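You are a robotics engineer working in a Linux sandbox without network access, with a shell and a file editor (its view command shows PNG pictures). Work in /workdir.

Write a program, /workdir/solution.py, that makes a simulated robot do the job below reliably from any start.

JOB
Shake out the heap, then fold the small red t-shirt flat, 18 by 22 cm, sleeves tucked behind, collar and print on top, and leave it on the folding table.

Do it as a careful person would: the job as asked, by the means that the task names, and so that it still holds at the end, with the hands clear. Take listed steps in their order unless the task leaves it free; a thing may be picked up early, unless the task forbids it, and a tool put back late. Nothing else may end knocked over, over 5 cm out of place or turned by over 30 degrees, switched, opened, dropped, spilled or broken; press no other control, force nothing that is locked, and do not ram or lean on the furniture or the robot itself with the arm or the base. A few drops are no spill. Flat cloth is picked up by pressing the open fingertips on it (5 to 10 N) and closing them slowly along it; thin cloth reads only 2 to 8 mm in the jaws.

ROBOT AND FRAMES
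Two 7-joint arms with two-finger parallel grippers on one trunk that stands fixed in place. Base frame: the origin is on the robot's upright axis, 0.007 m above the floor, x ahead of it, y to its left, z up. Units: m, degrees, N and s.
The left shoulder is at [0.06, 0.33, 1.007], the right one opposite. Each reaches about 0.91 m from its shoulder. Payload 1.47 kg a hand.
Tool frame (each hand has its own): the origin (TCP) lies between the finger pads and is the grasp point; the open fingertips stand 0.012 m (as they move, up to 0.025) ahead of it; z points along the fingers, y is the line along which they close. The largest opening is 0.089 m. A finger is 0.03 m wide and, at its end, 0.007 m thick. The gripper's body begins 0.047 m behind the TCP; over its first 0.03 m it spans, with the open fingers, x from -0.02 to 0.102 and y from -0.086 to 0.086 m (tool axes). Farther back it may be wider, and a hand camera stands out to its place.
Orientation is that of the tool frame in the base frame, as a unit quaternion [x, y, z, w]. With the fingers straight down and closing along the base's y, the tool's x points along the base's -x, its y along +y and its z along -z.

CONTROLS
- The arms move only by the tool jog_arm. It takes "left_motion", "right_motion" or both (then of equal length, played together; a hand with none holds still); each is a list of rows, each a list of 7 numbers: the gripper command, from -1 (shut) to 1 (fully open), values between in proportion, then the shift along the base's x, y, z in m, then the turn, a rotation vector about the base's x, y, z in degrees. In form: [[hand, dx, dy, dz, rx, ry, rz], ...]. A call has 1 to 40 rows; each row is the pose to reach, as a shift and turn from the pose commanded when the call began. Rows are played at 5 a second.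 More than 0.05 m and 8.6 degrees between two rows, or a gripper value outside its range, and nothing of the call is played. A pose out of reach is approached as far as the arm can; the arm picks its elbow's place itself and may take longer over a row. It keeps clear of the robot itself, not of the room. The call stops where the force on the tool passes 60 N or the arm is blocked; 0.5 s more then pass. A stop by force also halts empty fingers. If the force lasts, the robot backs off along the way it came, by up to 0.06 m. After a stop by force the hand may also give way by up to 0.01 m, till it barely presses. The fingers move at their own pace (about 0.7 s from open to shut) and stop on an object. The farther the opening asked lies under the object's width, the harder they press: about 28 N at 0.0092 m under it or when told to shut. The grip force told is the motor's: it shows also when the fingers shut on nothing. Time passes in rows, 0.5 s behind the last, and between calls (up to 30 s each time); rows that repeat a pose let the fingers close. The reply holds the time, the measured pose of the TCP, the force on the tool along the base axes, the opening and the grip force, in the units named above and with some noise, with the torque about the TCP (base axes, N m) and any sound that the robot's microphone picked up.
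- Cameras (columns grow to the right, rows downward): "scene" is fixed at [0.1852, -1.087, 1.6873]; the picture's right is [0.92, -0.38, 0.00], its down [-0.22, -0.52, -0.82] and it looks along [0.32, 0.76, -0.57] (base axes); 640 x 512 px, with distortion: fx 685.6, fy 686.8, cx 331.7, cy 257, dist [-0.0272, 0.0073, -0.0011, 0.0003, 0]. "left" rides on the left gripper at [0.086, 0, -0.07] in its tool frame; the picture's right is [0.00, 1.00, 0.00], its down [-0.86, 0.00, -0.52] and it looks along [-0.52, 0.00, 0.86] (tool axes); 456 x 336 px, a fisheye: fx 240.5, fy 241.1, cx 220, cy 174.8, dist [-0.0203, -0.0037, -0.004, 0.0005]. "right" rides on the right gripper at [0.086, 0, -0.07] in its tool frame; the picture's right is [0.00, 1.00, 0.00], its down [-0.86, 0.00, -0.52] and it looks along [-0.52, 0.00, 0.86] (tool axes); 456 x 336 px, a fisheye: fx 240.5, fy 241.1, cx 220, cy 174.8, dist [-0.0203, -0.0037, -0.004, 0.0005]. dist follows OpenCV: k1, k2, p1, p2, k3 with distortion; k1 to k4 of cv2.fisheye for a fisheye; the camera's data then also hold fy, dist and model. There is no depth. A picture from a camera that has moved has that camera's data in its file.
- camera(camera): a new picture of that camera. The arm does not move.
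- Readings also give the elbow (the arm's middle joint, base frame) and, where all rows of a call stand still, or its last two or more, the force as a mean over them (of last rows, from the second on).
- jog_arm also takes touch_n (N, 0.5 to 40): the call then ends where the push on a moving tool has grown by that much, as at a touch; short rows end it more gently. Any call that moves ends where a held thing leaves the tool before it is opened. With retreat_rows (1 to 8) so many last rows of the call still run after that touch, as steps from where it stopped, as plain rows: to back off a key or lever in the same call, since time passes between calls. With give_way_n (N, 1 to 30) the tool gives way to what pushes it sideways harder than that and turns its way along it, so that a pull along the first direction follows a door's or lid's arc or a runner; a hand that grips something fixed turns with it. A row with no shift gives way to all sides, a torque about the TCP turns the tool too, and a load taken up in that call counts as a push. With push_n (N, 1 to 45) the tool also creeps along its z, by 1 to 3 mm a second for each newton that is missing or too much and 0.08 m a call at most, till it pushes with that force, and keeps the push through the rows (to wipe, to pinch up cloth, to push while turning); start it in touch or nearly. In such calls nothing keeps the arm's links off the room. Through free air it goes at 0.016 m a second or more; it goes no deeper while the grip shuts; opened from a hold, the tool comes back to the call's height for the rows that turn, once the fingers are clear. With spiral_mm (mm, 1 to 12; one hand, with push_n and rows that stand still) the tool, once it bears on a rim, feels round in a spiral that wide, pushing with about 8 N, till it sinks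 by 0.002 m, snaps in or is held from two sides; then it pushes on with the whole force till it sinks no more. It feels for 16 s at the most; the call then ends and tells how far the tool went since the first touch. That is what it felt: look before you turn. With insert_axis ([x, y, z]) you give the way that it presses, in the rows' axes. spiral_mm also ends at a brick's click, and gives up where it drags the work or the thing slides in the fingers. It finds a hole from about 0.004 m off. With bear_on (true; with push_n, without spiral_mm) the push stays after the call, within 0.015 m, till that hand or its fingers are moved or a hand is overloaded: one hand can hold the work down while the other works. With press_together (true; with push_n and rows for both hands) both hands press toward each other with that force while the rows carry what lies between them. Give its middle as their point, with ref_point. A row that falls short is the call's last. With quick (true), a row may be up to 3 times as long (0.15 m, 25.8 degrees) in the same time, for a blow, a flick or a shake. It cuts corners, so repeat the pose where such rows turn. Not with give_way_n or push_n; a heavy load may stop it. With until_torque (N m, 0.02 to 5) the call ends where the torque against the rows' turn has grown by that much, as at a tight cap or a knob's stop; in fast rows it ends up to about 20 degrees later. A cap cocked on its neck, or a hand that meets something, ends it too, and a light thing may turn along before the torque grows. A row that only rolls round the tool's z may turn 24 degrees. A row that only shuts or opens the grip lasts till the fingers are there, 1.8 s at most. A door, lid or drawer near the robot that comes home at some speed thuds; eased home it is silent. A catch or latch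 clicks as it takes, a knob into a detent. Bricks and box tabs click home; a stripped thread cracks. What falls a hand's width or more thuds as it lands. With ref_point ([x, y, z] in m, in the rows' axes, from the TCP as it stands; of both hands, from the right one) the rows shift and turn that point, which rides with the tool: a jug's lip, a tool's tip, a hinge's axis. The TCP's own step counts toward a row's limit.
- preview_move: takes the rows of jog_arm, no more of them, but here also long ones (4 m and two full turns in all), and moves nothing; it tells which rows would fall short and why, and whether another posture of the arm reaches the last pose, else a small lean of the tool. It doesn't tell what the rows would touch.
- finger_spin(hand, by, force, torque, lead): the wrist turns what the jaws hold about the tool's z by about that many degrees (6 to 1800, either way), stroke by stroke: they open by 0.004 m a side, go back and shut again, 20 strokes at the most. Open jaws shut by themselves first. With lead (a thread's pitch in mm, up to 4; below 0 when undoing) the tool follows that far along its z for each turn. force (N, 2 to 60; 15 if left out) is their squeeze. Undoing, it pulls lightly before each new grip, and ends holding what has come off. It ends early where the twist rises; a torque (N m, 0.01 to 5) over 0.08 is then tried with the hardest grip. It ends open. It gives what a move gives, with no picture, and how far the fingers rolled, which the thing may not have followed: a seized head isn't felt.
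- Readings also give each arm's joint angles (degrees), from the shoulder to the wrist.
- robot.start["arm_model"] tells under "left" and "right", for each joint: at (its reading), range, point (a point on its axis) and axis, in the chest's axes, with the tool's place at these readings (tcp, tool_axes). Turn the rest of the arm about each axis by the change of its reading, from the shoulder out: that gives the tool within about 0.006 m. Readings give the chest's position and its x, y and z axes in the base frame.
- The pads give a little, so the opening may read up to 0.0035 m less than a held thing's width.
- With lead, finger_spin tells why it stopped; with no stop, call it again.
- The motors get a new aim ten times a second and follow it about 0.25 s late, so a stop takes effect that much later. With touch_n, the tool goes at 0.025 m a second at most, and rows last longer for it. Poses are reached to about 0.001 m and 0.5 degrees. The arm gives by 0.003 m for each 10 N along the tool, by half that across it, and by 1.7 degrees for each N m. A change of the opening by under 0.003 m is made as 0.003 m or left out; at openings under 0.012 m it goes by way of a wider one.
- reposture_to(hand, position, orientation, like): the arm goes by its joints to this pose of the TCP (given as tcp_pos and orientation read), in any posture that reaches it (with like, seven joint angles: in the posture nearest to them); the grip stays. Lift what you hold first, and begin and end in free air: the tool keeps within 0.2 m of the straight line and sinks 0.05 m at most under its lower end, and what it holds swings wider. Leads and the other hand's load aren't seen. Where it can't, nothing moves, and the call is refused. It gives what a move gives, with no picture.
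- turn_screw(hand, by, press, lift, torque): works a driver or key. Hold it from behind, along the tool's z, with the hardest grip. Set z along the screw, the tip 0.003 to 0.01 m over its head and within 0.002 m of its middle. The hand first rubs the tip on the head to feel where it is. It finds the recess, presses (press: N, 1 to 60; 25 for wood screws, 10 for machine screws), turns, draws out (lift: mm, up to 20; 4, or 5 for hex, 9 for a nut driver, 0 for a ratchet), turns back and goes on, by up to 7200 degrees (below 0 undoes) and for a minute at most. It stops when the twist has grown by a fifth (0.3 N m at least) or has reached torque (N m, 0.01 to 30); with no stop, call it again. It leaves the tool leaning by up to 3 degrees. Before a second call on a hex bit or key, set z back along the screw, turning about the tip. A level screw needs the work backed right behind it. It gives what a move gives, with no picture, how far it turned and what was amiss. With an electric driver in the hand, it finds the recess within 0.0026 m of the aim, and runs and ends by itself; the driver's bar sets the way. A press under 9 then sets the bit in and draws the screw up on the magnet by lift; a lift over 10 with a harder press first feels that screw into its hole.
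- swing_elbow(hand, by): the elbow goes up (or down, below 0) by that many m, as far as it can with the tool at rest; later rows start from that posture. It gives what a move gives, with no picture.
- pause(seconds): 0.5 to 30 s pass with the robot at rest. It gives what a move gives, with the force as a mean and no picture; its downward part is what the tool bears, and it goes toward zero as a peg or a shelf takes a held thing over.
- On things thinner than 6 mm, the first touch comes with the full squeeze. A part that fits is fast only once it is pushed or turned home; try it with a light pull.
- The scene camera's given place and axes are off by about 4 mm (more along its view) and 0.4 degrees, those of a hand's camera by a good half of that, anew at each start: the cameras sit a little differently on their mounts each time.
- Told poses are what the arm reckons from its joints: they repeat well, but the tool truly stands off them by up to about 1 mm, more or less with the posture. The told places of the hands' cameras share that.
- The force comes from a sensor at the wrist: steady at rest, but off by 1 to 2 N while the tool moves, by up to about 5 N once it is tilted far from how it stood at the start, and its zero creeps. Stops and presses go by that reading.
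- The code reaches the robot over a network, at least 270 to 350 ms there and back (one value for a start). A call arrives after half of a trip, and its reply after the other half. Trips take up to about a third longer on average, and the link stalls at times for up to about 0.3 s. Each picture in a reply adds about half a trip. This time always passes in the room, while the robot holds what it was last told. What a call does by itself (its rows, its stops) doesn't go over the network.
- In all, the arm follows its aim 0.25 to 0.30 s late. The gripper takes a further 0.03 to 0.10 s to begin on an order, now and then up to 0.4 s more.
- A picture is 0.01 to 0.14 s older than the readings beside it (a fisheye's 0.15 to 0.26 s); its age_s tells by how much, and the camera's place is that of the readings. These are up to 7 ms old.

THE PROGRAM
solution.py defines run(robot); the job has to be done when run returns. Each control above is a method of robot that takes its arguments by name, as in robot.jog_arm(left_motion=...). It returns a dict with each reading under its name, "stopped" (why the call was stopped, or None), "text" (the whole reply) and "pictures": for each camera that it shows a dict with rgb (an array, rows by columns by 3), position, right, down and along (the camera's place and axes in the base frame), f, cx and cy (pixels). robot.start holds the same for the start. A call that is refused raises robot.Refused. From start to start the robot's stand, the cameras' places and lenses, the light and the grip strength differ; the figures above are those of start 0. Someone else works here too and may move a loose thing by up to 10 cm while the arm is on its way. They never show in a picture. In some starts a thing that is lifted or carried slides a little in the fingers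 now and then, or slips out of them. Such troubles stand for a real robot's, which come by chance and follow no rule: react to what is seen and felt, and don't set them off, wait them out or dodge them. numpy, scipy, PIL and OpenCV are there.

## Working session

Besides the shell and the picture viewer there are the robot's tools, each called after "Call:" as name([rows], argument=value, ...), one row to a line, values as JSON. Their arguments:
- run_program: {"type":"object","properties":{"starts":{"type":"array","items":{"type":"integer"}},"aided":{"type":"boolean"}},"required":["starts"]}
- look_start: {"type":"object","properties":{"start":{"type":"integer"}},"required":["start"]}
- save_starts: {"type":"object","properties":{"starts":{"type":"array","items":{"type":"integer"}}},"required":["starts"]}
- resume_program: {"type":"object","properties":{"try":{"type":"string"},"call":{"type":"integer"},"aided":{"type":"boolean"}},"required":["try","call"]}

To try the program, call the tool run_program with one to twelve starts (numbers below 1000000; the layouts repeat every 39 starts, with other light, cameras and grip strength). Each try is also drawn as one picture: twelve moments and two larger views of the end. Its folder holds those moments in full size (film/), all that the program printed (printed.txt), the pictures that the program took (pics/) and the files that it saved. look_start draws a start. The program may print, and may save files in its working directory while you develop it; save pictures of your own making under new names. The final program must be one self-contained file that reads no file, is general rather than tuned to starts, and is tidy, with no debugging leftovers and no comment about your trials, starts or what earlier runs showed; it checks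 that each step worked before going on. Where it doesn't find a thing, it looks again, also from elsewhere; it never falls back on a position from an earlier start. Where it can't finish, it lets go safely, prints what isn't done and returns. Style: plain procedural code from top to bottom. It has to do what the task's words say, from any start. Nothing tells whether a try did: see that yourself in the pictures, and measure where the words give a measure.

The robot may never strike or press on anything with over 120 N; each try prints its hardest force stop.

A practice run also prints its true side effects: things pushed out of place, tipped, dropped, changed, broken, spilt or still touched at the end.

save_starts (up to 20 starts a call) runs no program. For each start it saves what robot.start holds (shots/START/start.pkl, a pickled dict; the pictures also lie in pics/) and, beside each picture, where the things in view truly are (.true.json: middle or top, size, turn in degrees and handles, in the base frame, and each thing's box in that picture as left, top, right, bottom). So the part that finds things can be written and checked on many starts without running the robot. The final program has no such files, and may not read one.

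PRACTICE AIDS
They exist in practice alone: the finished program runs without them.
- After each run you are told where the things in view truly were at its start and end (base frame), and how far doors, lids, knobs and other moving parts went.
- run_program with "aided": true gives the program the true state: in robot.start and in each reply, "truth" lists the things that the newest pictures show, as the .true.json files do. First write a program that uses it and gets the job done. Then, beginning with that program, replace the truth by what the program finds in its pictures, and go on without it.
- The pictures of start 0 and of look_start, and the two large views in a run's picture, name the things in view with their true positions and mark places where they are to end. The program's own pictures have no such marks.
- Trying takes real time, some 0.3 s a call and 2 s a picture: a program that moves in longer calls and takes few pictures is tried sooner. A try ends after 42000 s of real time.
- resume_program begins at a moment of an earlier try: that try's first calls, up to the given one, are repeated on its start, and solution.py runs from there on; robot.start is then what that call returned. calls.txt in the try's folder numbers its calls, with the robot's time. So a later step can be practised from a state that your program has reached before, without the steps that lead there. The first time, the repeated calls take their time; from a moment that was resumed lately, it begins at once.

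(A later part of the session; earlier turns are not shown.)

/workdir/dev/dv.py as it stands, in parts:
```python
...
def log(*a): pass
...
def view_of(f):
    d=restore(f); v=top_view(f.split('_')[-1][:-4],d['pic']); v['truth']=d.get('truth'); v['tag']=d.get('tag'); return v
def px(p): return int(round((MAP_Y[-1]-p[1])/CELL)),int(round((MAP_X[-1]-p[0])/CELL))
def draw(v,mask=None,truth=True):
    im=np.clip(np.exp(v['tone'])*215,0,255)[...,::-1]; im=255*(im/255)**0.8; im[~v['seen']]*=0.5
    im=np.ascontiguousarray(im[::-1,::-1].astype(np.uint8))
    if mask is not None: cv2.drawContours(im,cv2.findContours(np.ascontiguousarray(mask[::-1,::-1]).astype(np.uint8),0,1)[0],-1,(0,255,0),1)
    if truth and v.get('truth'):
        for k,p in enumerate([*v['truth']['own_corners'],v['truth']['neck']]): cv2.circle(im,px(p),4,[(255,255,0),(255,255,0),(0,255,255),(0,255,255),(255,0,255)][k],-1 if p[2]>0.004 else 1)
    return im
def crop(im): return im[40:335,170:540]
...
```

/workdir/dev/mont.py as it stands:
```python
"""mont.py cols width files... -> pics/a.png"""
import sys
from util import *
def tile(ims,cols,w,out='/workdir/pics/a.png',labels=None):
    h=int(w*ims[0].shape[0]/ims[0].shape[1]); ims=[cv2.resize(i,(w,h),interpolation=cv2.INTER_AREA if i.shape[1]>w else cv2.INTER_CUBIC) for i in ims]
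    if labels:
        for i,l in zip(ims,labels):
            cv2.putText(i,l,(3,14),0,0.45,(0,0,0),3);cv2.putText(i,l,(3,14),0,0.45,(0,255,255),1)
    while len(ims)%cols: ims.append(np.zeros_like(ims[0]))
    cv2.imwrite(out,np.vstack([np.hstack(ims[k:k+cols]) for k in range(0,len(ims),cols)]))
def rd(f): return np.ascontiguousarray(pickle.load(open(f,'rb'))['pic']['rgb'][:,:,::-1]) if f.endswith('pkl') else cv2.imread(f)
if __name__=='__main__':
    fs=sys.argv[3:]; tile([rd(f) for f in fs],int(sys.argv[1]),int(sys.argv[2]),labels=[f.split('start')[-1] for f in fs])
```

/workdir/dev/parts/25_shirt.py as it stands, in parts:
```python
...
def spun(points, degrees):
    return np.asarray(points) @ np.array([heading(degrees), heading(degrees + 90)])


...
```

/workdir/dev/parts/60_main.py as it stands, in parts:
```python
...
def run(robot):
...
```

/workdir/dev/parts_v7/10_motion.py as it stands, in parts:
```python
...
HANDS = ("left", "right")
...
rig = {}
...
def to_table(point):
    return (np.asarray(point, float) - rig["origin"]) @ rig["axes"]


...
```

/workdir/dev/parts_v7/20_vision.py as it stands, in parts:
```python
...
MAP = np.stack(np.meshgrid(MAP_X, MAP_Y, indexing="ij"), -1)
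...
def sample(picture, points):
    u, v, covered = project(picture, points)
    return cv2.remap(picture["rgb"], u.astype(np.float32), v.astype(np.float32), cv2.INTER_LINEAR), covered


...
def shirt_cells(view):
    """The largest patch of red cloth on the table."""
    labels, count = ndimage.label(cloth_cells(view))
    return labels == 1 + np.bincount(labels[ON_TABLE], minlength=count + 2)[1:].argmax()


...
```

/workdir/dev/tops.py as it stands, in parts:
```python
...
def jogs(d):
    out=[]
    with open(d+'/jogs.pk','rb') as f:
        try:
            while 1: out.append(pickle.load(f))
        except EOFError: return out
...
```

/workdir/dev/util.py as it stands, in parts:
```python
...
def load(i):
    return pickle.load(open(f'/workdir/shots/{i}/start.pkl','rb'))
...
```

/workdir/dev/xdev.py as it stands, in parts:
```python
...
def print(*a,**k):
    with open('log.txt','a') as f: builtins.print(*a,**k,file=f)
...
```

View /workdir/pics/a.png

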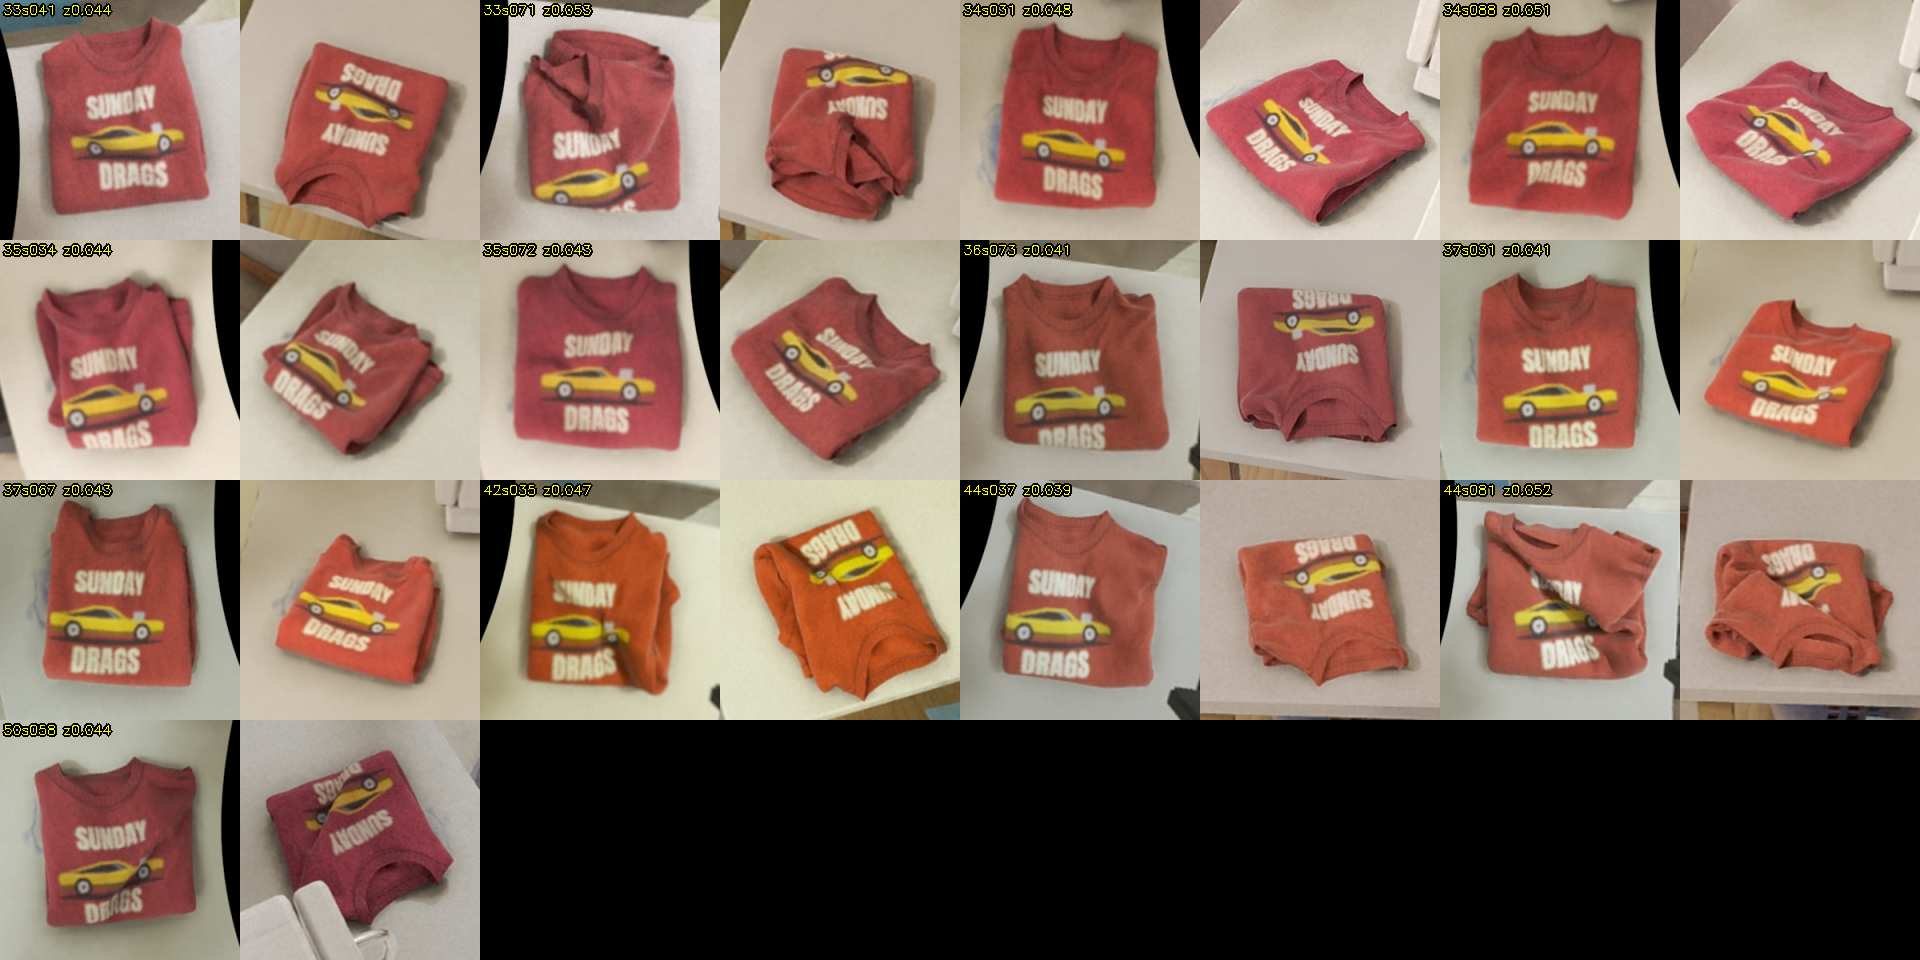

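```bash
cd /workdir/dev; cat tops.py t52.py; python3 tops.py 11 175 028_start46 028_start56 028_start98
```

```text
"""tops.py cols width run... : top views of runs with the pinch places"""
from dv import *
def jogs(d):
    out=[]
    with open(d+'/jogs.pk','rb') as f:
        try:
            while 1: out.append(pickle.load(f))
        except EOFError: return out
if __name__=='__main__':
  ims=[];lab=[]
  for r in sys.argv[3:]:
    d=r if '/' in r else '../runs/'+r; J=jogs(d); fs=sorted(glob.glob(d+'/s*_top_*')); T=[pickle.load(open(f,'rb'))['r']['t'] for f in fs]+[1e9]
    for k,f in enumerate(fs):
        if k and T[k]-T[k-1]<7: continue
        v=view_of(f); im=draw(v,None); nxt=[t for t in T if t>T[k]+7][0]
        for a,kw,b in J:
            if 'push_n' in kw and T[k]<b['t']<nxt:
                for h in HANDS:
                    if h+'_motion' in kw:
                        p=to_table(b[h+'_tcp_pos']); y=(rig['axes'].T@Rotation.from_quat(b[h+'_orientation']).as_matrix())[:,1]*0.02
                        cv2.line(im,px(p-y),px(p+y),(0,200,0),2); cv2.putText(im,f"{h[0]}{b[h+'_gripper_width']*1000:.1f}",px(p+[0.025,0.02,0]),0,0.45,(255,0,0),1)
        ims.append(crop(im)); lab.append(r.split('start')[-1]+f.split('/')[-1][:4]+f" {T[k]:.0f}s")
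  tile(ims,int(sys.argv[1]),int(sys.argv[2]),labels=lab)
"""per throw: pinch distance to true corners"""
from dv import *
from tops import jogs
N=['H','h','T','t','N']
for d in sys.argv[1:]:
    J=jogs(d); fs=sorted(glob.glob(d+'/s*_top_*')); D=[pickle.load(open(f,'rb')) for f in fs]; T=[x['r']['t'] for x in D]+[1e9]
    K=[k for k in range(len(fs)) if not(k and T[k]-T[k-1]<7)]; out=[]
    restore(fs[-1]); near,far=sorted(HANDS, key=lambda hand: np.linalg.norm(shoulder(hand)[:2] - [0, -0.05]))
    for k,n in zip(K,K[1:]):
        if (D[n].get('memo') or {}).get('lie'):
            if out and out[-1]!='FOLD': out.append('FOLD')
            continue
        tr=D[k]['truth']
        if not tr or not D[n]['truth']: continue
        C=np.vstack([tr['own_corners'],tr['neck']])[:,:2]; s={};gap=''
        for a,kw,b in J:
            if T[k]<b['t']<T[n]:
                if 'push_n' in kw:
                    for h in HANDS:
                        if h+'_motion' in kw:
                            p=to_table(b[h+'_tcp_pos'])[:2]; e=np.linalg.norm(C-p,axis=1); s[h]=f"{N[e.argmin()]}{e.min()*100:.0f}"+('*' if b[h+'_gripper_width']>0.005 else '')
                if 'touch_n' in kw and 'left_motion' in kw and 'right_motion' in kw: gap=f"/{100*np.linalg.norm(np.subtract(b['left_tcp_pos'],b['right_tcp_pos'])):.0f}"
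        out.append(f"{s.get(far,'')}{s.get(near,'')}{gap}>{D[n]['truth']['lies_open']*100:.0f}")
    print(d.split('start')[-1],far[0],' '.join(out))
```

View /workdir/pics/a.png

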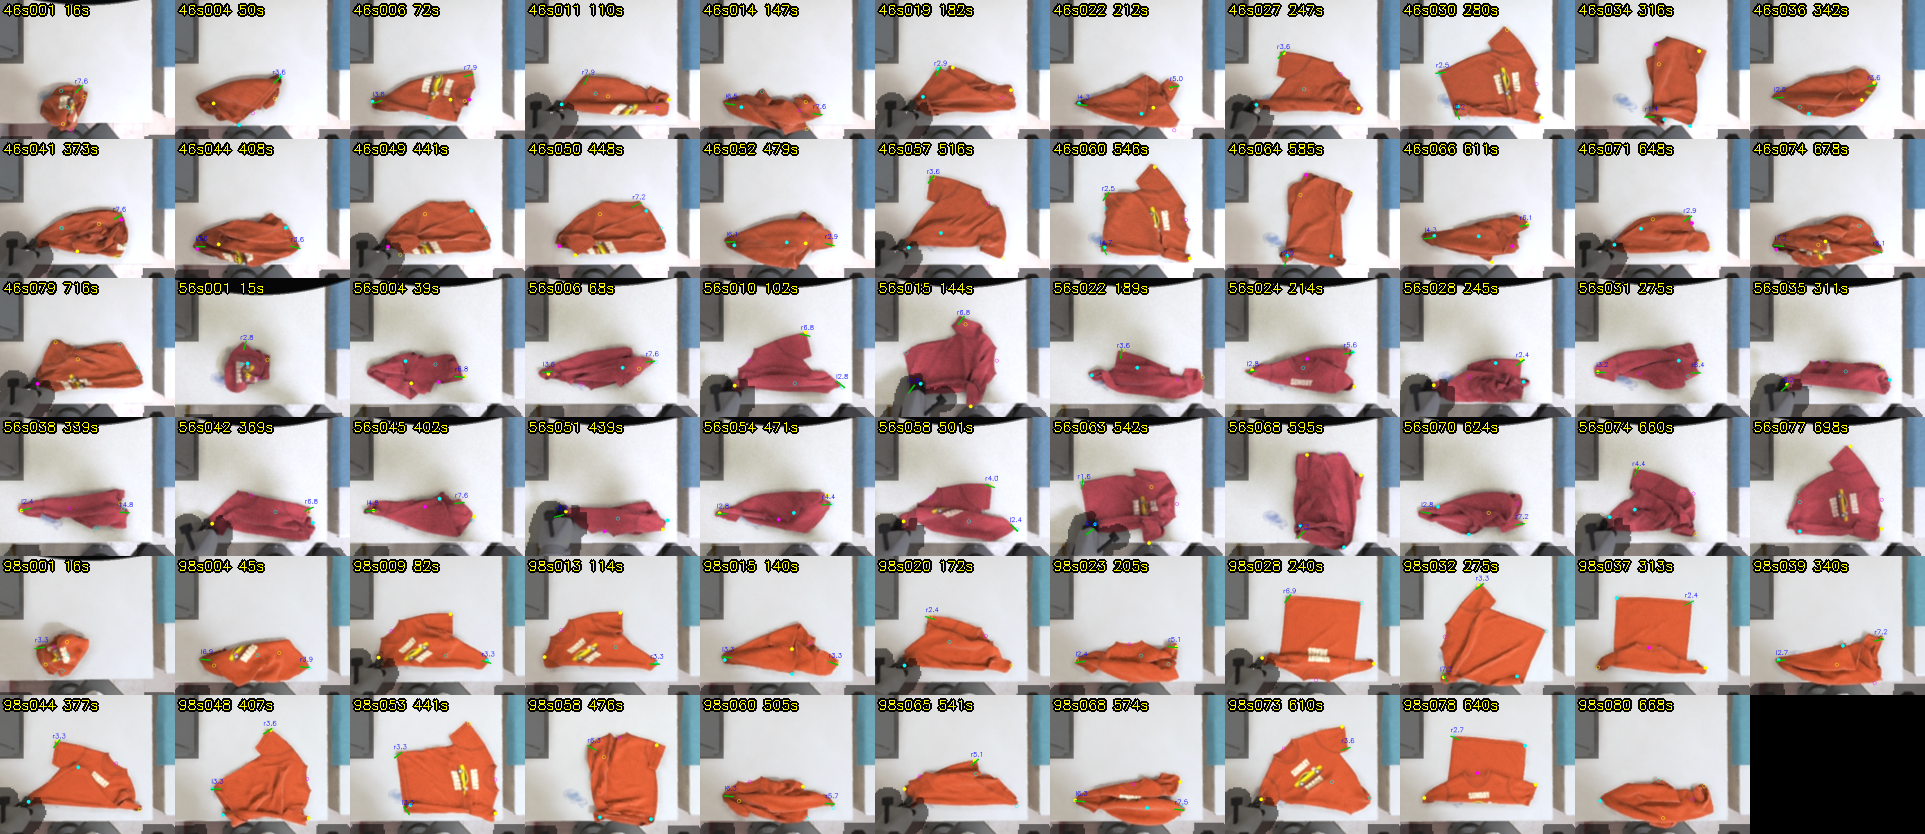

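```bash
cd /workdir/dev; python3 t52.py ../runs/028_start*; cat > vw.py <<'EOF'
"""vw.py cols w run.sNNN ... : chosen top views with truth and following pinches"""
from dv import *
from tops import jogs
ims=[];lab=[]
for k in sys.argv[3:]:
    r,n=k.split('s'); a,b=r.split('.'); d=f'../runs/0{a}_start{b}'; f=glob.glob(f'{d}/s{int(n):03d}_*')[0]; v=view_of(f); t=rig['now']['t']; im=draw(v,None)
    for a,kw,b in jogs(d):
        if 'push_n' in kw and t<b['t']<t+26:
            for h in HANDS:
                if h+'_motion' in kw:
                    p=to_table(b[h+'_tcp_pos']); y=(rig['axes'].T@Rotation.from_quat(b[h+'_orientation']).as_matrix())[:,1]*0.02
                    cv2.line(im,px(p-y),px(p+y),(0,200,0),1); cv2.putText(im,f"{h[0]}{b[h+'_gripper_width']*1000:.1f}",px(p+[0.025,0.02,0]),0,0.45,(255,0,0),1)
    ims.append(crop(im)); lab.append(k)
tile(ims,int(sys.argv[1]),int(sys.argv[2]),labels=lab)
EOF
sed -n 20,40p dv.py; python3 vw.py 4 420 28.46s30 28.46s34 28.46s60 28.46s64 28.98s53 28.98s58 28.56s63 28.56s68
```

```text
33 r t1>33 t1T1*/45>69 T0h1/33>92 h2T9/27>82 h1T8/29>82 FOLD >28 H7*>38 N5*H2/38>64 >65 H4h3/22>88 FOLD >27 H1>34 H2*T1*/40>45 h6>42
34 l T1>36 T1*t1/48>72 h1H2/33>92 FOLD >30 h7>33 N6*h0*/42>47 t1>33 t2*h5*/44>80 T1/52>66 t1*T1*/50>67 H1*h2*/32>92 h1H2*/30>91 FOLD >33 N9>36 N5*H3/48>47
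35 l t1>37 t1*h3/43>39 >40 H1>38 H2T1*/51>65 t1/39>95 FOLD >26 h8*>23 t3*>30 t4h2/45>46 T1/46>54 h1>51 h1N4*/45>58 H1/30>86 FOLD >30
36 r H5*>24 T1*>38 T2*H2/48>52 H1t1/40>63 h6>64 H2*h5/25>71 H2*h7*/28>75 h7*T10*/31>85 h4H1/24>70 H3h4/28>74 FOLD H2>39 N2H2*/41>45 H1h1/30>92 FOLD >28 H2>27
37 l t3*>38 T2>42 T1t1/46>70 t1*/46>71 h1H1/32>92 FOLD >28 h8>36 N6H2/49>42 h1/39>79 H2>35 H1*T1*/51>51 t1/36>94 FOLD >27 h5>36 N3*H2/49>49 h1/44>78
38 l N3*>42 t6*h0/48>42 T2>38 H3N2*/44>41 t3>32 t3T2*/43>67 T7/41>67 H1h1/33>85 H1*>32 H2N3*/44>65 h1/30>93 h2*H2*/28>43 H2T0*/47>31 T11*>35 N10H2/44>57 t1/37>71 T9*h1/42>71
42 r t1*>34 t3*T1/45>65 H1*/29>69 H6h1/27>85 H1*h0*/28>87 FOLD >27 H5>41 H2*>36 H1*T0/50>50 t1/34>72 H4h1/29>71 H1*>38 H1*T4*/47>39 t1*/34>50 T1>37 T1*H2*/51>47
44 r T3>33 T6t1/43>64 t1H1/34>90 H2*h1*/31>97 FOLD >27 N5>40 N2h2*/47>50 h0H1/31>87 H2*h2*/29>77 H2*h3*/30>82 FOLD >30 N7>39
46 l t3*>32 h2>40 h2N10*/46>39 H7*>32 H5*T7*/43>43 h1>41 h1t2/48>51 T1/35>75 h3H1/21>48 h6>40 h10t2/44>40 N2*>44 N2H9/45>53 >54 h5*>45 h2*t2/49>63 T2/36>72 h1H5/27>58 h3>35 h2t2*/47>37 N3>46 N2*H7*/45>52
50 l T1>38 T0H2/52>57 >58 H0t1/31>83 H3t6*/28>84 H3h1/32>86 h3H1/33>74 T8>37 T4*t2/45>62 h1/28>64 h4H1/24>59 h1*H1/25>79 FOLD >27 T10*>36 T7H2/48>40 >43 T1>43 T1H2/49>58 H0t1*/35>65
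56 l h8>35 T2*>37 T1H3*/48>50 H1t1*/34>64 H4*T3*/45>40 t1>39 t1h2*/48>38 T1>39 T1H3*/45>32 T2>34 T2H2/45>45 t1*>35 t1T9*/42>31 t3>39 t1h2/50>51 h1T1/35>62 h4H0/24>67 h4*>38 h6t2*/47>49 T2/35>70
98 l N6>42 t4*h2/48>52 h1/49>53 h1>44 h1t2/50>49 T1>38 T2t1*/46>77 h1*/35>84 T1*t1/46>71 H1>43 H1T1*/50>60 t1/34>72 h1T1/36>83 h3H1/27>70 T6*>40 T5*H2*/46>44 t1*>45 t2*h2*/47>76 T9/45>67 H1>45
    if truth and v.get('truth'):
        for k,p in enumerate([*v['truth']['own_corners'],v['truth']['neck']]): cv2.circle(im,px(p),4,[(255,255,0),(255,255,0),(0,255,255),(0,255,255),(255,0,255)][k],-1 if p[2]>0.004 else 1)
    return im
def crop(im): return im[40:335,170:540]
if __name__=='__main__':
    ims=[];fs=sys.argv[3:]
    for f in fs:
        v=view_of(f); ims.append(crop(draw(v,shirt_cells(v))))
    tile(ims,int(sys.argv[1]),int(sys.argv[2]),labels=[f.split('start')[-1][:-4] for f in fs])
```

View /workdir/pics/a.png

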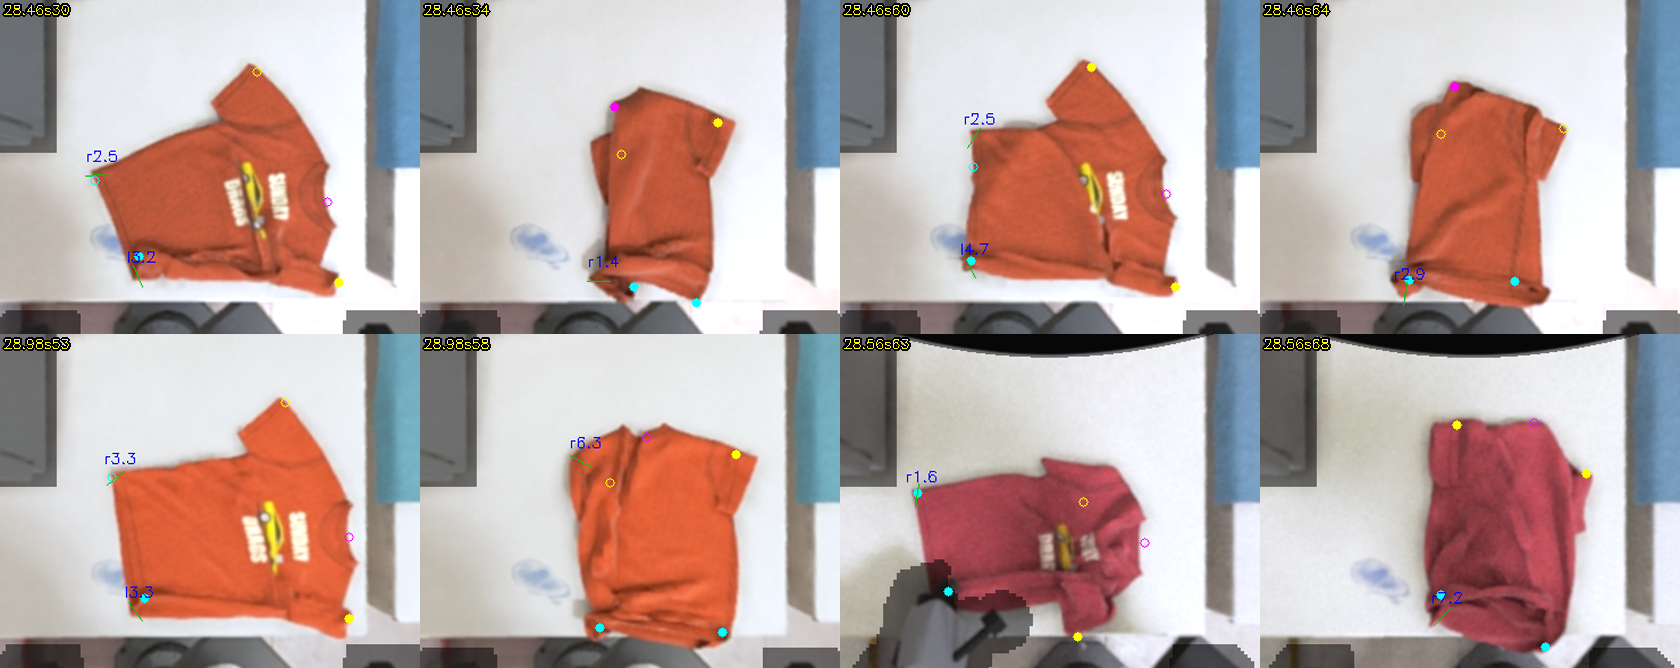

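```bash
cd /workdir/dev; python3 t52.py ../runs/02[34]_start*; grep -h laid ../runs/028_start{46,56,98}/log.txt | awk '{print $2,$3,$4,$5,$7,$8}' | tr -d '[](,' | paste -d'|' - - - -
```

```text
10 r N2>20 t0>39 t1*T1*/44>70 T0h1/33>88 h1H1*/32>91 H2h2/30>91 FOLD H2>41 H1T2/51>53 H1t1/35>67 H2t2*/38>82 H2h2/27>71 N2>40 N1H3/46>47 h5>39 h4T7/45>37 T8>28 h12*N1/30>45 H8>31 H11N2/38>43 H7>37 h9N2*/44>44
11 l T2*>39 T1H2*/52>56 t1>43 t2h2/52>52 t1*T1*/49>59 T1h1/42>58 H2>31 H1*T1*/49>56 H1*t1/35>66 H0*N6*/43>63 H0h1/28>43 T1*>36 T1t2*/47>76 T1h1*/39>63 h3H1*/29>85 FOLD h4*>46 h1t1/50>54 h1T1*/37>64
12 l t4>20 H4>19 N2>24 N11*>21 h4>26 h8*t5/31>47 N1*>41 T7>39 H1>35 T1>37 H6>38 N6>32 H3>34 t3*>35 T1>39 T5>37 T1H2*/52>72 t1>37 t1>36 h3>35 h4N6*/45>48 H1>39 t4*>37
16 r T2*>29 T1*t2*/35>33 N3>26 N5H7/33>34 h2*>34 h2N6*/42>35 T2>40 T1t2/47>68 t2H2/34>82 H1h1/30>90 FOLD t10*>31 N11*h3/32>31 N4*>39 t2h2*/49>41 T1>45 T2H2/51>49 H1t1/40>54 t1*h1/52>47 h1*T1*/32>76
17 l t1*>22 H4>32 T1*t7*/39>27 t1*>39 t2*h3/48>47 T2>41 T1H2*/49>55 H5t1/33>69 t1T1/44>67 T2h2*/32>74 h2*H2/29>97 FOLD h2*>49 h1*t3/51>22 N2>28 N3*h2/39>37 H2>36 H1*T2/50>49 H1t1*/36>58
18 r T1*>37 T2*H2*/49>60 H1t1/33>81 H2*h0/26>68 T1>40 T1*H2*/50>48 t1>37 t1T1*/46>67 T1*h1/31>88 h2H1/31>62 H1*t1/35>82 H1*h1/31>92 FOLD H2*>38 H1T2*/49>52 H1t1/36>69 H5t3/39>71 t4T10/44>66 t1H1/37>73
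19 l t1*>38 t4*T2/41>58 t4*H1/26>49 H2*h2/27>96 h5H2>40 H3*T10/43>58 H1*t2/34>89 FOLD t13*>27 N9*H1*/29>48 H2*t1/32>87 H3*h1/32>35 h2N8*/44>50 T1>41 T2H1*/47>33 t10*>31 H12*T2/41>41
21 l N2*>26 h2>40 h2t1*/47>70 h1*T1/37>91 h1*H1/29>89 FOLD h1*>35 h1*N4*/46>41 H2*>33 H2T2*/50>60 H2t2/37>90 H3*h1/30>85 h3H3*/29>88 FOLD >24 t6>29 h5*t3*/43>67 h5T1/42>85
22 r N5*>33 N6h5/44>41 H7>39 H6*T2*/43>44 t2>41 t1*T1/45>68 T0h2/34>85 h2H2*/32>90 H2*h1/28>85 H1*h3*/28>94 FOLD t11*>30 N9*h3*/33>34 T2*>26 T1*t9*/36>75 T0h1/36>76 h1H2/29>89 H2*h2/30>84 FOLD
29 l t5*>41 t1h3*/49>37 h2*>37 h3*t2/49>45 h4T1/32>69 h4*H0/27>51 h3*N1/39>34 H3*>35 H2*>37 H1N2/43>55 H4h4/29>64 H4T1/49>64 H4*t1/35>63 T8>37 T4h3/29>60 T5h0/29>66 h2*H1/25>74 T9>39 T7*H2*/44>42 t1>40 t1h2/49>66 t1T1/50>72
7 l t2*>31 t3*h2/36>29 h2*>39 h2t1*/49>56 h1T1/33>66 h1N5*/45>80 h1H1/32>83 FOLD T5*>24 T9*H2*/28>27 N2*>45 N3*H2/47>55 h2*>38 h2*t2/49>59 h0T1/36>73 h3H1/23>47 t2>40 t2*h1*/50>58
8 l h9>21 h6*>29 h10t2/40>69 h9*T10/31>66 h1*T2/32>85 h1*H1/29>78 FOLD T11*>29 T7*H2/37>35 H2*N2/46>73 H2h1/31>84 h3H2>41 H2T2/51>48 H1*t1/38>90 FOLD N4>37 N3*h1*/39>61
23 r N2>39 N2H2/42>49 >51 H1h1/30>84 h0/34>90 FOLD >18 >18
24 r T2>36 T1*t2/48>67 h1*/34>77 h2H2*/32>84 H2h3/30>86 FOLD >20
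25 l t2>36 t4*T1/44>63 H2h1/32>92 H1*>36 H2*T2/52>59 t1/37>86 h1/30>66 H6*>41 H1*N5*/48>43 N5*H1*/45>53 h1/44>71 h8*H1/37>34 H2T2*/48>63 t1/39>89 h1/32>82 h0T1/35>92 H1/27>87 h1*H4*/28>90 FOLD >27 H4>41 N5h2/47>40
27 r N4*>31 H2>30 H8*T2/41>51 t1>41 t1*T2/47>64 H1/33>75 H3*h1/26>84 H4*h2/27>89 FOLD N8*N5>49 H3*>34 H2*T1*/44>40 >41 h1>42 h0*t9/43>47 T1/33>74 H0/25>69 H3*h1/24>83 FOLD >19
28 l N5>30 H1*>41 H2*T1/49>51 t1/35>56 T1>37 T1t2*/48>86 h1/40>88 FOLD >18
30 l N7>32 H2>36 H1*T2/50>53 t1/38>80 h1/29>59 h6H0*/29>72 h1T9/33>66 H3*/31>72 h1*H2*/31>76 h2*T1/36>68 N5*>32 T4*>39 N5*h4*/42>56 T1/35>69 H1/42>57 T3h2/32>81 h4H1/24>94 FOLD >26 h4*>24
31 r H10>37 T1>37 T1*H2/46>46 >48 h12*>29 T2>38 T2*H2/49>37 t3>36 t2h3*/47>50 T1/47>66 H1/35>59 T1/46>55 >56 T1*h1/32>77 >80 h1H1/33>94 H2*h2*/29>90 FOLD >18
32 r T5>32 T7t2/44>68 h1/28>68 h2*H1*/32>93 H2h1/30>95 FOLD t6*N8>51 h3*t7*/40>76 H1/25>75 h2>40 h3*t2/48>68 T1/33>51 >55 t1>36 t1T2*/47>77 H1/34>90 H3h1/29>87 FOLD >28
41 l t7*>39 t7*h3/44>32 H1*>38 H1*T1>35 T0H2/51>45 t1/47>54 h2/32>51 >52 T1t4*/45>49 h1/36>47 t5>32 t4*T2/45>57 H2/28>54 H6h1/20>68 h8*H7/22>70 h6t1/46>38 >40 T1>42 T2t3/47>57 h1*/31>30 H2>38 H2T3/52>51 t1/36>58 h3/30>52
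51 l t3*>31 t2>41 t1*h2*/48>65 T10/44>64 >66 H1h1/32>90 H2*h2*/32>83 H1*h2*/32>86 h1*T3/31>86 H1/28>86 FOLD >28 H3>36 N4*h2*/47>51 H1*/44>66 h1>38 h1t2*/52>55 T2/36>66 H1/31>74 h3*H1*/27>86 h3*H1*/30>83 h3*N6/38>58 H6/31>44
59 l N6*>42 t8h3/48>52 T1/39>72 t4*H1/37>68 H4*h1/25>68 h2T7*/25>20 t1>45 t0h1/52>67 T1/50>66 H1*/35>78 T1/50>70 H1*/35>57 H3h2/18>69 H5*t1/43>33 t1T2*/47>74 H1/36>80 t4*T9/42>66 H1/35>72 t4*T9/40>60 t6*T1/45>73 H1/37>51
0.463 False False 0.12 -0.115 -0.08|0.433 False False 0.1 -0.115 -0.08|0.480 False False 0.12 -0.115 -0.07|0.350 True False 0.08 -0.135 -0.11
0.213 True True 0.04 -0.14 -0.12|0.444 False False 0.12 -0.115 -0.07|0.449 False False 0.12 -0.115 -0.08|0.489 False False 0.12 -0.115 -0.07
0.358 True False 0.08 -0.135 -0.11|0.269 True True 0.08 -0.14 -0.08|0.467 False False 0.12 -0.115 -0.08|0.454 False False 0.12 -0.115 -0.08
0.477 False False 0.06 -0.115 -0.08|0.337 False False 0.04 -0.115 -0.08|0.454 True False 0.04 -0.119 -0.11|0.478 False False 0.06 -0.115 -0.08
0.448 False False 0.06 -0.115 -0.08|0.455 False False 0.06 -0.115 -0.08|0.420 False False 0.06 -0.115 -0.08|0.500 False False 0.06 -0.115 -0.07
0.353 False False 0.04 -0.115 -0.08|0.238 True True 0.06 -0.14 -0.13|0.472 False False 0.06 -0.115 -0.08|0.347 False False 0.04 -0.115 -0.08
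0.479 False False 0.12 -0.115 -0.07|0.489 True False 0.14 -0.115 -0.05|0.500 False False 0.14 -0.115 -0.07|0.456 False False 0.12 -0.115 -0.08
0.346 True True 0.1 -0.14 -0.08|0.459 True False 0.14 -0.126 -0.04|0.504 False False 0.14 -0.115 -0.07|0.336 True True 0.08 -0.125 -0.1
0.364 True False 0.08 -0.135 -0.13|0.268 True True 0.06 -0.14 -0.12|0.464 False False 0.12 -0.115 -0.08|0.466 False False 0.12 -0.115 -0.08
0.448 True False 0.14 -0.115 -0.03|||Traceback (most recent call last):
  File "/workdir/dev/t52.py", line 8, in <module>
    restore(fs[-1]); near,far=sorted(HANDS, key=lambda hand: np.linalg.norm(shoulder(hand)[:2] - [0, -0.05]))
            ~~^^^^
IndexError: list index out of range
```

```bash
cd /workdir/dev; python3 t70.py ../runs/028_start{33,34,35,36,37,42,44,50} 2>&1 | sed 's/ cam .*//; s/028_start//; s/\.0\b//g' | paste - - - | tr -s ' \t' ' '| cut -c1-330; cat > sq3.py <<'EOF'
"""fold-stage top views"""
from dv import *
ims=[];lab=[]
for k in sys.argv[3:]:
    r,n=k.split('s'); a,b=r.split('.'); d=f'../runs/0{a}_start{b}'; lo,hi=map(int,n.split('-'))
    from tops import jogs
    J=jogs(d); fs=[f for f in sorted(glob.glob(d+'/s*_top_*')) if lo<=int(f.split('/')[-1][1:4])<=hi]; T=[pickle.load(open(f,'rb'))['r']['t'] for f in fs]+[0]
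    for i,f in enumerate(fs):
        v=view_of(f); im=draw(v,None); c=px(MAP[shirt_cells(v)].mean(0))
        for _,kw,b_ in J:
            if 'push_n' in kw and T[i]<b_['t']<T[i+1]:
                for h in HANDS:
                    if h+'_motion' in kw:
                        M=rig['axes'].T@Rotation.from_quat(b_[h+'_orientation']).as_matrix(); p=to_table(b_[h+'_tcp_pos'])+0.02*M[:,2]; y=M[:,1]*0.018
                        cv2.line(im,px(p-y),px(p+y),(0,200,0),1); cv2.putText(im,f"{h[0]}{b_[h+'_gripper_width']*1000:.1f}",px(p+[0.025,0.02,0]),0,0.4,(255,0,0),1)
        ims.append(cv2.getRectSubPix(im,(270,270),tuple(map(float,c)))); lab.append(b+f.split('/')[-1][:4])
tile(ims,int(sys.argv[1]),int(sys.argv[2]),labels=lab)
EOF
python3 sq3.py 8 235 28.33s55-71 28.42s19-35 28.44s60-81 28.36s36-48
```

```text
33 ang 82 before [[0.4, 41.2], [-8.9, 9]] after [[-6, 17.5], [-10.3, 10]] neck [41.1, 0.7] [-4.8, -0.9] 0.002 l [36.5, -6.3] z0.015 dir[-0, 35] cl0 w9 [3.8, -7.2] z0.028 dir[1, 2] cl15 w3.8 r [38.7, 4.7] z0.016 dir[12, -50] cl15 w8.3 [3.4, 4.9] z0.033 dir[30, -50] cl18 w2.9
33 ang 96 before [[-2.5, 41.3], [-9.3, 9]] after [[-2.1, 19.9], [-10.3, 8.8]] neck [39.7, -6.1] [2.6, -6.3] 0.029 l [37.5, -6.7] z0.011 dir[-0, 20] cl0 w3.2 [2.6, -7.2] z0.026 dir[5, 1] cl9 w3.2 r [39, 5.5] z0.015 dir[0, -31] cl0 w8 [2, 5.7] z0.030 dir[36, -33] cl4 w3.2
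34 ang -110 before [[-0.6, 41.2], [-9.1, 9.1]] after [[-5.5, 17.1], [-10.2, 9.7]] neck [42, 0.2] [-4.3, 1.1] 0.003 l [40.4, -5.8] z0.015 dir[15, 27] cl30 w2.7 [3.6, -6.1] z0.029 dir[24, 26] cl31 w2.7 r [38.4, 7.5] z0.012 dir[-0, -20] cl0 w6 [2.6, 8.4] z0.030 dir[-8, 11] cl5 w5.1
34 ang -103 before [[0.1, 41.2], [-9.4, 9.8]] after [[-7.1, 16.2], [-9.5, 11.3]] neck [41.7, -0.5] [-6.4, 1.9] 0.004 l [39.4, -6.9] z0.016 dir[21, 21] cl45 w2.7 [4.9, -7.2] z0.026 dir[24, 21] cl45 w2.7 r [40.1, 6] z0.012 dir[0, -19] cl0 w2.1 [1.4, 6.8] z0.027 dir[-0, 8] cl6 w2.1
35 ang -104 before [[-1.5, 41.3], [-9.3, 8.6]] after [[-1.6, 18.5], [-10.5, 9.2]] neck [39.6, -3.5] [-0.4, -3.8] 0.011 l [38.8, -6.3] z0.014 dir[8, 30] cl15 w2.3 [3.6, -6.5] z0.025 dir[7, 29] cl15 w2.3 r [40.1, 2.8] z0.012 dir[-0, -20] cl0 w7 [1.4, 2.7] z0.027 dir[-4, -15] cl0 w3.1
35 ang -106 before [[0.9, 41.4], [-10.2, 10.2]] after [[-4.2, 18.3], [-10, 10.6]] neck [41.3, -0.5] [-3.5, 0.5] 0.003 l [38.6, -8.3] z0.015 dir[15, 26] cl30 w7 [4.3, -8.4] z0.026 dir[15, 26] cl30 w2.7 r [39.4, 7.2] z0.012 dir[-0, -20] cl0 w8.2 [1.9, 7.6] z0.026 dir[-13, -6] cl2 w3.9
36 ang 97 before [[-2.2, 41.1], [-9.5, 9.6]] after [[-1.8, 19.5], [-10.7, 9.3]] neck [40.7, -1.6] [-1, -2.3] 0.01 l [38.6, -7.6] z0.012 dir[-0, 20] cl0 w2 [1.9, -8] z0.027 dir[3, 2] cl8 w2 r [38.9, 6.9] z0.010 dir[-0, -15] cl0 w8.1 [2.7, 6.5] z0.030 dir[36, -31] cl17 w3.5
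37 ang -106 before [[0.1, 41.2], [-9.9, 9.5]] after [[-2.1, 18.9], [-9.7, 10.2]] neck [40.7, -1.5] [-1.7, -0.8] 0.004 l [37.9, -7.5] z0.014 dir[15, 26] cl30 w4.4 [4.5, -7.8] z0.029 dir[24, 26] cl31 w4 r [39.4, 7.5] z0.012 dir[-0, -20] cl0 w7.6 [1.2, 8.3] z0.028 dir[-2, 9] cl6 w2.4
37 ang -103 before [[-1.3, 41], [-8.4, 9.1]] after [[-5, 17.5], [-8.7, 9.9]] neck [40.7, -0.4] [-4.3, 0.1] 0.003 l [39, -5.1] z0.015 dir[15, 26] cl30 w7.2 [3, -5.3] z0.027 dir[15, 26] cl30 w3.2 r [39.4, 5.3] z0.013 dir[-0, -20] cl0 w4 [1.4, 5.6] z0.028 dir[-10, -7] cl1 w3.6
42 ang 100 before [[0.5, 41.4], [-8.7, 8.9]] after [[-3.4, 18.6], [-10, 8.5]] neck [40.9, -0.6] [-3.3, -1.8] 0.004 l [40.3, -6] z0.011 dir[9, 17] cl30 w2.9 [0.8, -6.6] z0.030 dir[3, -2] cl23 w2.9 r [37.9, 6.5] z0.014 dir[0, -31] cl0 w7.2 [3, 6.2] z0.034 dir[32, -46] cl17 w4
44 ang 105 before [[-1, 41], [-9.1, 9.6]] after [[-4.5, 18.4], [-10.3, 9.8]] neck [40.5, -2.9] [-3.3, -2] 0.002 l [39.6, -6.3] z0.014 dir[17, 30] cl30 w2.3 [0.8, -7] z0.031 dir[-18, 5] cl29 w2.1 r [36.4, 7.4] z0.017 dir[-0, -43] cl0 w8.1 [5.5, 7.5] z0.034 dir[32, -42] cl0 w3.9
44 ang 93 before [[0.5, 41.2], [-9.5, 10]] after [[-1.9, 18.7], [-13.3, 9.5]] neck [41.2, -3.2] [-0.8, -3.7] 0.003 l [39.8, -5.8] z0.016 dir[8, 34] cl15 w2.9 [0.3, -6.8] z0.030 dir[-20, 1] cl10 w2.3 r [37.4, 6.9] z0.016 dir[0, -43] cl0 w6.8 [4.7, 7.1] z0.033 dir[32, -42] cl0 w2.9
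50 ang -96 before [[0.5, 41.2], [-9.4, 9.4]] after [[-1.2, 19.6], [-8.5, 11]] neck [40.8, -2.9] [-0, -1.8] 0.003 l [39.5, -7.2] z0.014 dir[7, 29] cl15 w2.4 [2.2, -7.2] z0.034 dir[37, 37] cl25 w2 r [38.5, 7.6] z0.012 dir[-0, -20] cl0 w7.7 [1.6, 8.3] z0.026 dir[6, 3] cl11 w3.5
```

View /workdir/pics/a.png

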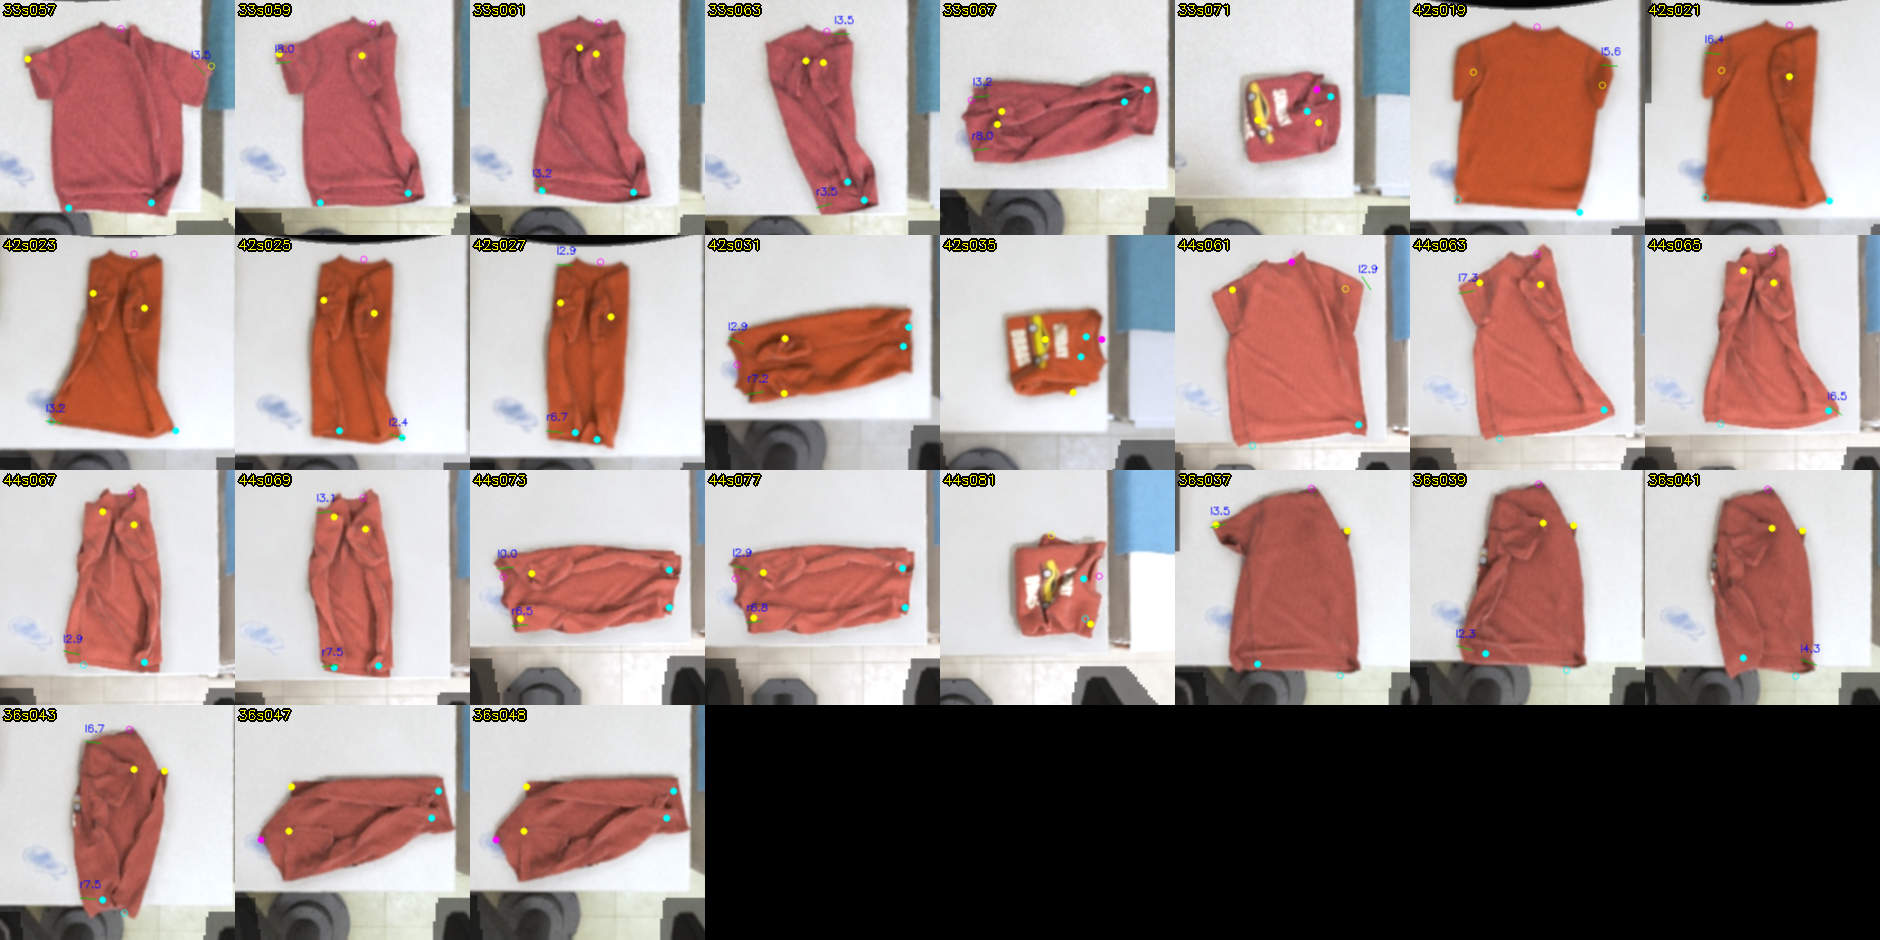

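```bash
cd /workdir/dev; cat > pk4.py <<'EOF'
from dv import *
ims=[];lab=[]
for d in sys.argv[3:]:
    L=open(d+'/log.txt').read().split('\n')
    for i,l in enumerate(L):
        if not l.strip().startswith('rect'): continue
        cl=[x.split() for x in L[i:i+14] if 'close s' in x]
        if len(cl)<3: continue
        print(d[-3:],[x.split()[2] for x in L[i:i+14] if x.strip().startswith('pat')])
        for x in cl[1:]:
            f=glob.glob(f'{d}/{x[1]}_*')[0]; v=view_of(f); c=MAP[shirt_cells(v)].mean(0); lie=pickle.load(open(f,'rb'))['memo']['lie']
            g=np.linspace(.15,-.15,300); P=c+spun(np.stack(np.meshgrid(-g,-g,indexing='ij'),-1),lie['angle'])
            im=sample(v['picture'],np.dstack([P,np.full(P.shape[:2],0.015)])@rig['axes'].T+rig['origin'])[0][...,::-1]; ims.append(np.ascontiguousarray((255*(im/255)**0.75).astype('u1'))); lab.append(d.split('start')[-1]+x[1]+' z'+x[-1])
tile(ims,int(sys.argv[1]),int(sys.argv[2]),labels=lab)
EOF
python3 pk4.py 6 230 ../runs/028_start*; grep -B12 -A8 "way to look" ../runs/028_start44/log.txt | head -30 | cut -c1-200; python3 -c "
import pickle,glob
t=pickle.load(open(glob.glob('../runs/028_start34/s031_*')[0],'rb'))['truth']; print(t)"
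```

```text
t33 ['0.011', '0.011', '0.012', '0.009']
t33 ['0.013', '0.012', '0.013', '0.006']
t36 ['0.009', '0.010', '0.011', '0.007']
t42 ['0.011', '0.013', '0.012', '0.010']
t44 ['0.013', '0.015', '0.013', '0.010']
t44 ['0.010', '0.012', '0.010', '0.011']
== s033 299s 0.51 0.045
  reposture left [18.7, 10.0, 24.1, 52.4, -34.3, 110.6, 67.5] [-21. -30.  -0. 124.  -0.  86.   0.] 299.4
    -> [-21.7, -30.5, 0.2, 124.0, 0.1, 86.3, 0.0] 303.1 None
   tracked 0.854 {hem:[0.014, -0.289] angle:105.136 size:0.991}
   edges (0.094 -0.091) ()
   strip 0.190 0.437 {hem:[0.013, -0.28] size:1.000 angle:105.398}
   carry {left:([-0.021, 0.118] [0.098, -0.357] 0.010) right:([-0.167, 0.046] [0.082, -0.299] 0.010)} (45 25) True
   shift [0.0, 0.0] 0.000
   shift [-0.004, 0.002] 0.014
318s/3617 pinch l[-0.021, 0.116, 0.031]w2.3 r[-0.168, 0.048, 0.031]w8.1
   stroke 0.050 0.050
328s/3781 let_go l[0.092, -0.294, 0.166]w28.1 r[-0.072, -0.308, 0.163]w28.1
   HINDERED found no safe way to look at the table (right reach [-0.258, -0.235, 0.309])
333s/3785 let_go l[0.092, -0.294, 0.277]w28.1
   HINDERED found no safe way to look at the table (right reach [-0.258, -0.235, 0.309])
337s/3788 let_go l[0.092, -0.294, 0.387]w28.1
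== s037 339s 0.26 0.039
  reposture right [-24.4, -35.8, 27.0, 123.5, 15.3, 88.9, -16.9] [ 14. -30.   0. 124.   0.  86.  -0.] 339.2
    -> [14.1, -30.5, 0.5, 124.1, 0.3, 86.1, -0.3] 341.5 None
   rect 0.194 0.218 0.863 97.680 0.022
Not the fold is lopsided
  close s039 344s 0.039
  close s040 346s 0.039
--
== s077 722s 0.5 0.039
  reposture left [19.2, 10.8, 32.5, 54.2, -41.3, 111.2, 73.9] [-21. -30.  -0. 124.  -0.  86.   0.] 722.1
    -> [-21.8, -30.4, 0.1, 124.0, 0.1, 86.3, 0.0] 725.1 None
   tracked 0.769 {hem:[-0.043, -0.308] angle:93.137 size:1.002}
   edges (0.094 -0.095) ()
   strip 0.202 0.419 {hem:[-0.04, -0.315] size:1.000 angle:93.415}
{'name': 'small red t-shirt', 'centre': array([0.01098612, 0.06377736, 0.01301879]), 'corners': array([[-0.11732972,  0.02070715,  0.01601879],
       [ 0.06612857, -0.0546258 ,  0.01801879],
       [ 0.13842533,  0.12385439,  0.01701879],
       [-0.02099007,  0.20501306,  0.01001879]]), 'top_z': 0.91, 'own_corners': array([[-0.02430195,  0.16203596,  0.00401879],
       [ 0.05434774,  0.11346409,  0.00601879],
       [-0.01074487,  0.100936  ,  0.01101879],
       [ 0.0541446 ,  0.08546483,  0.01301879]]), 'lies_open': 0.29, 'neck': array([0.06279733, 0.17540442, 0.00301879])}
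```

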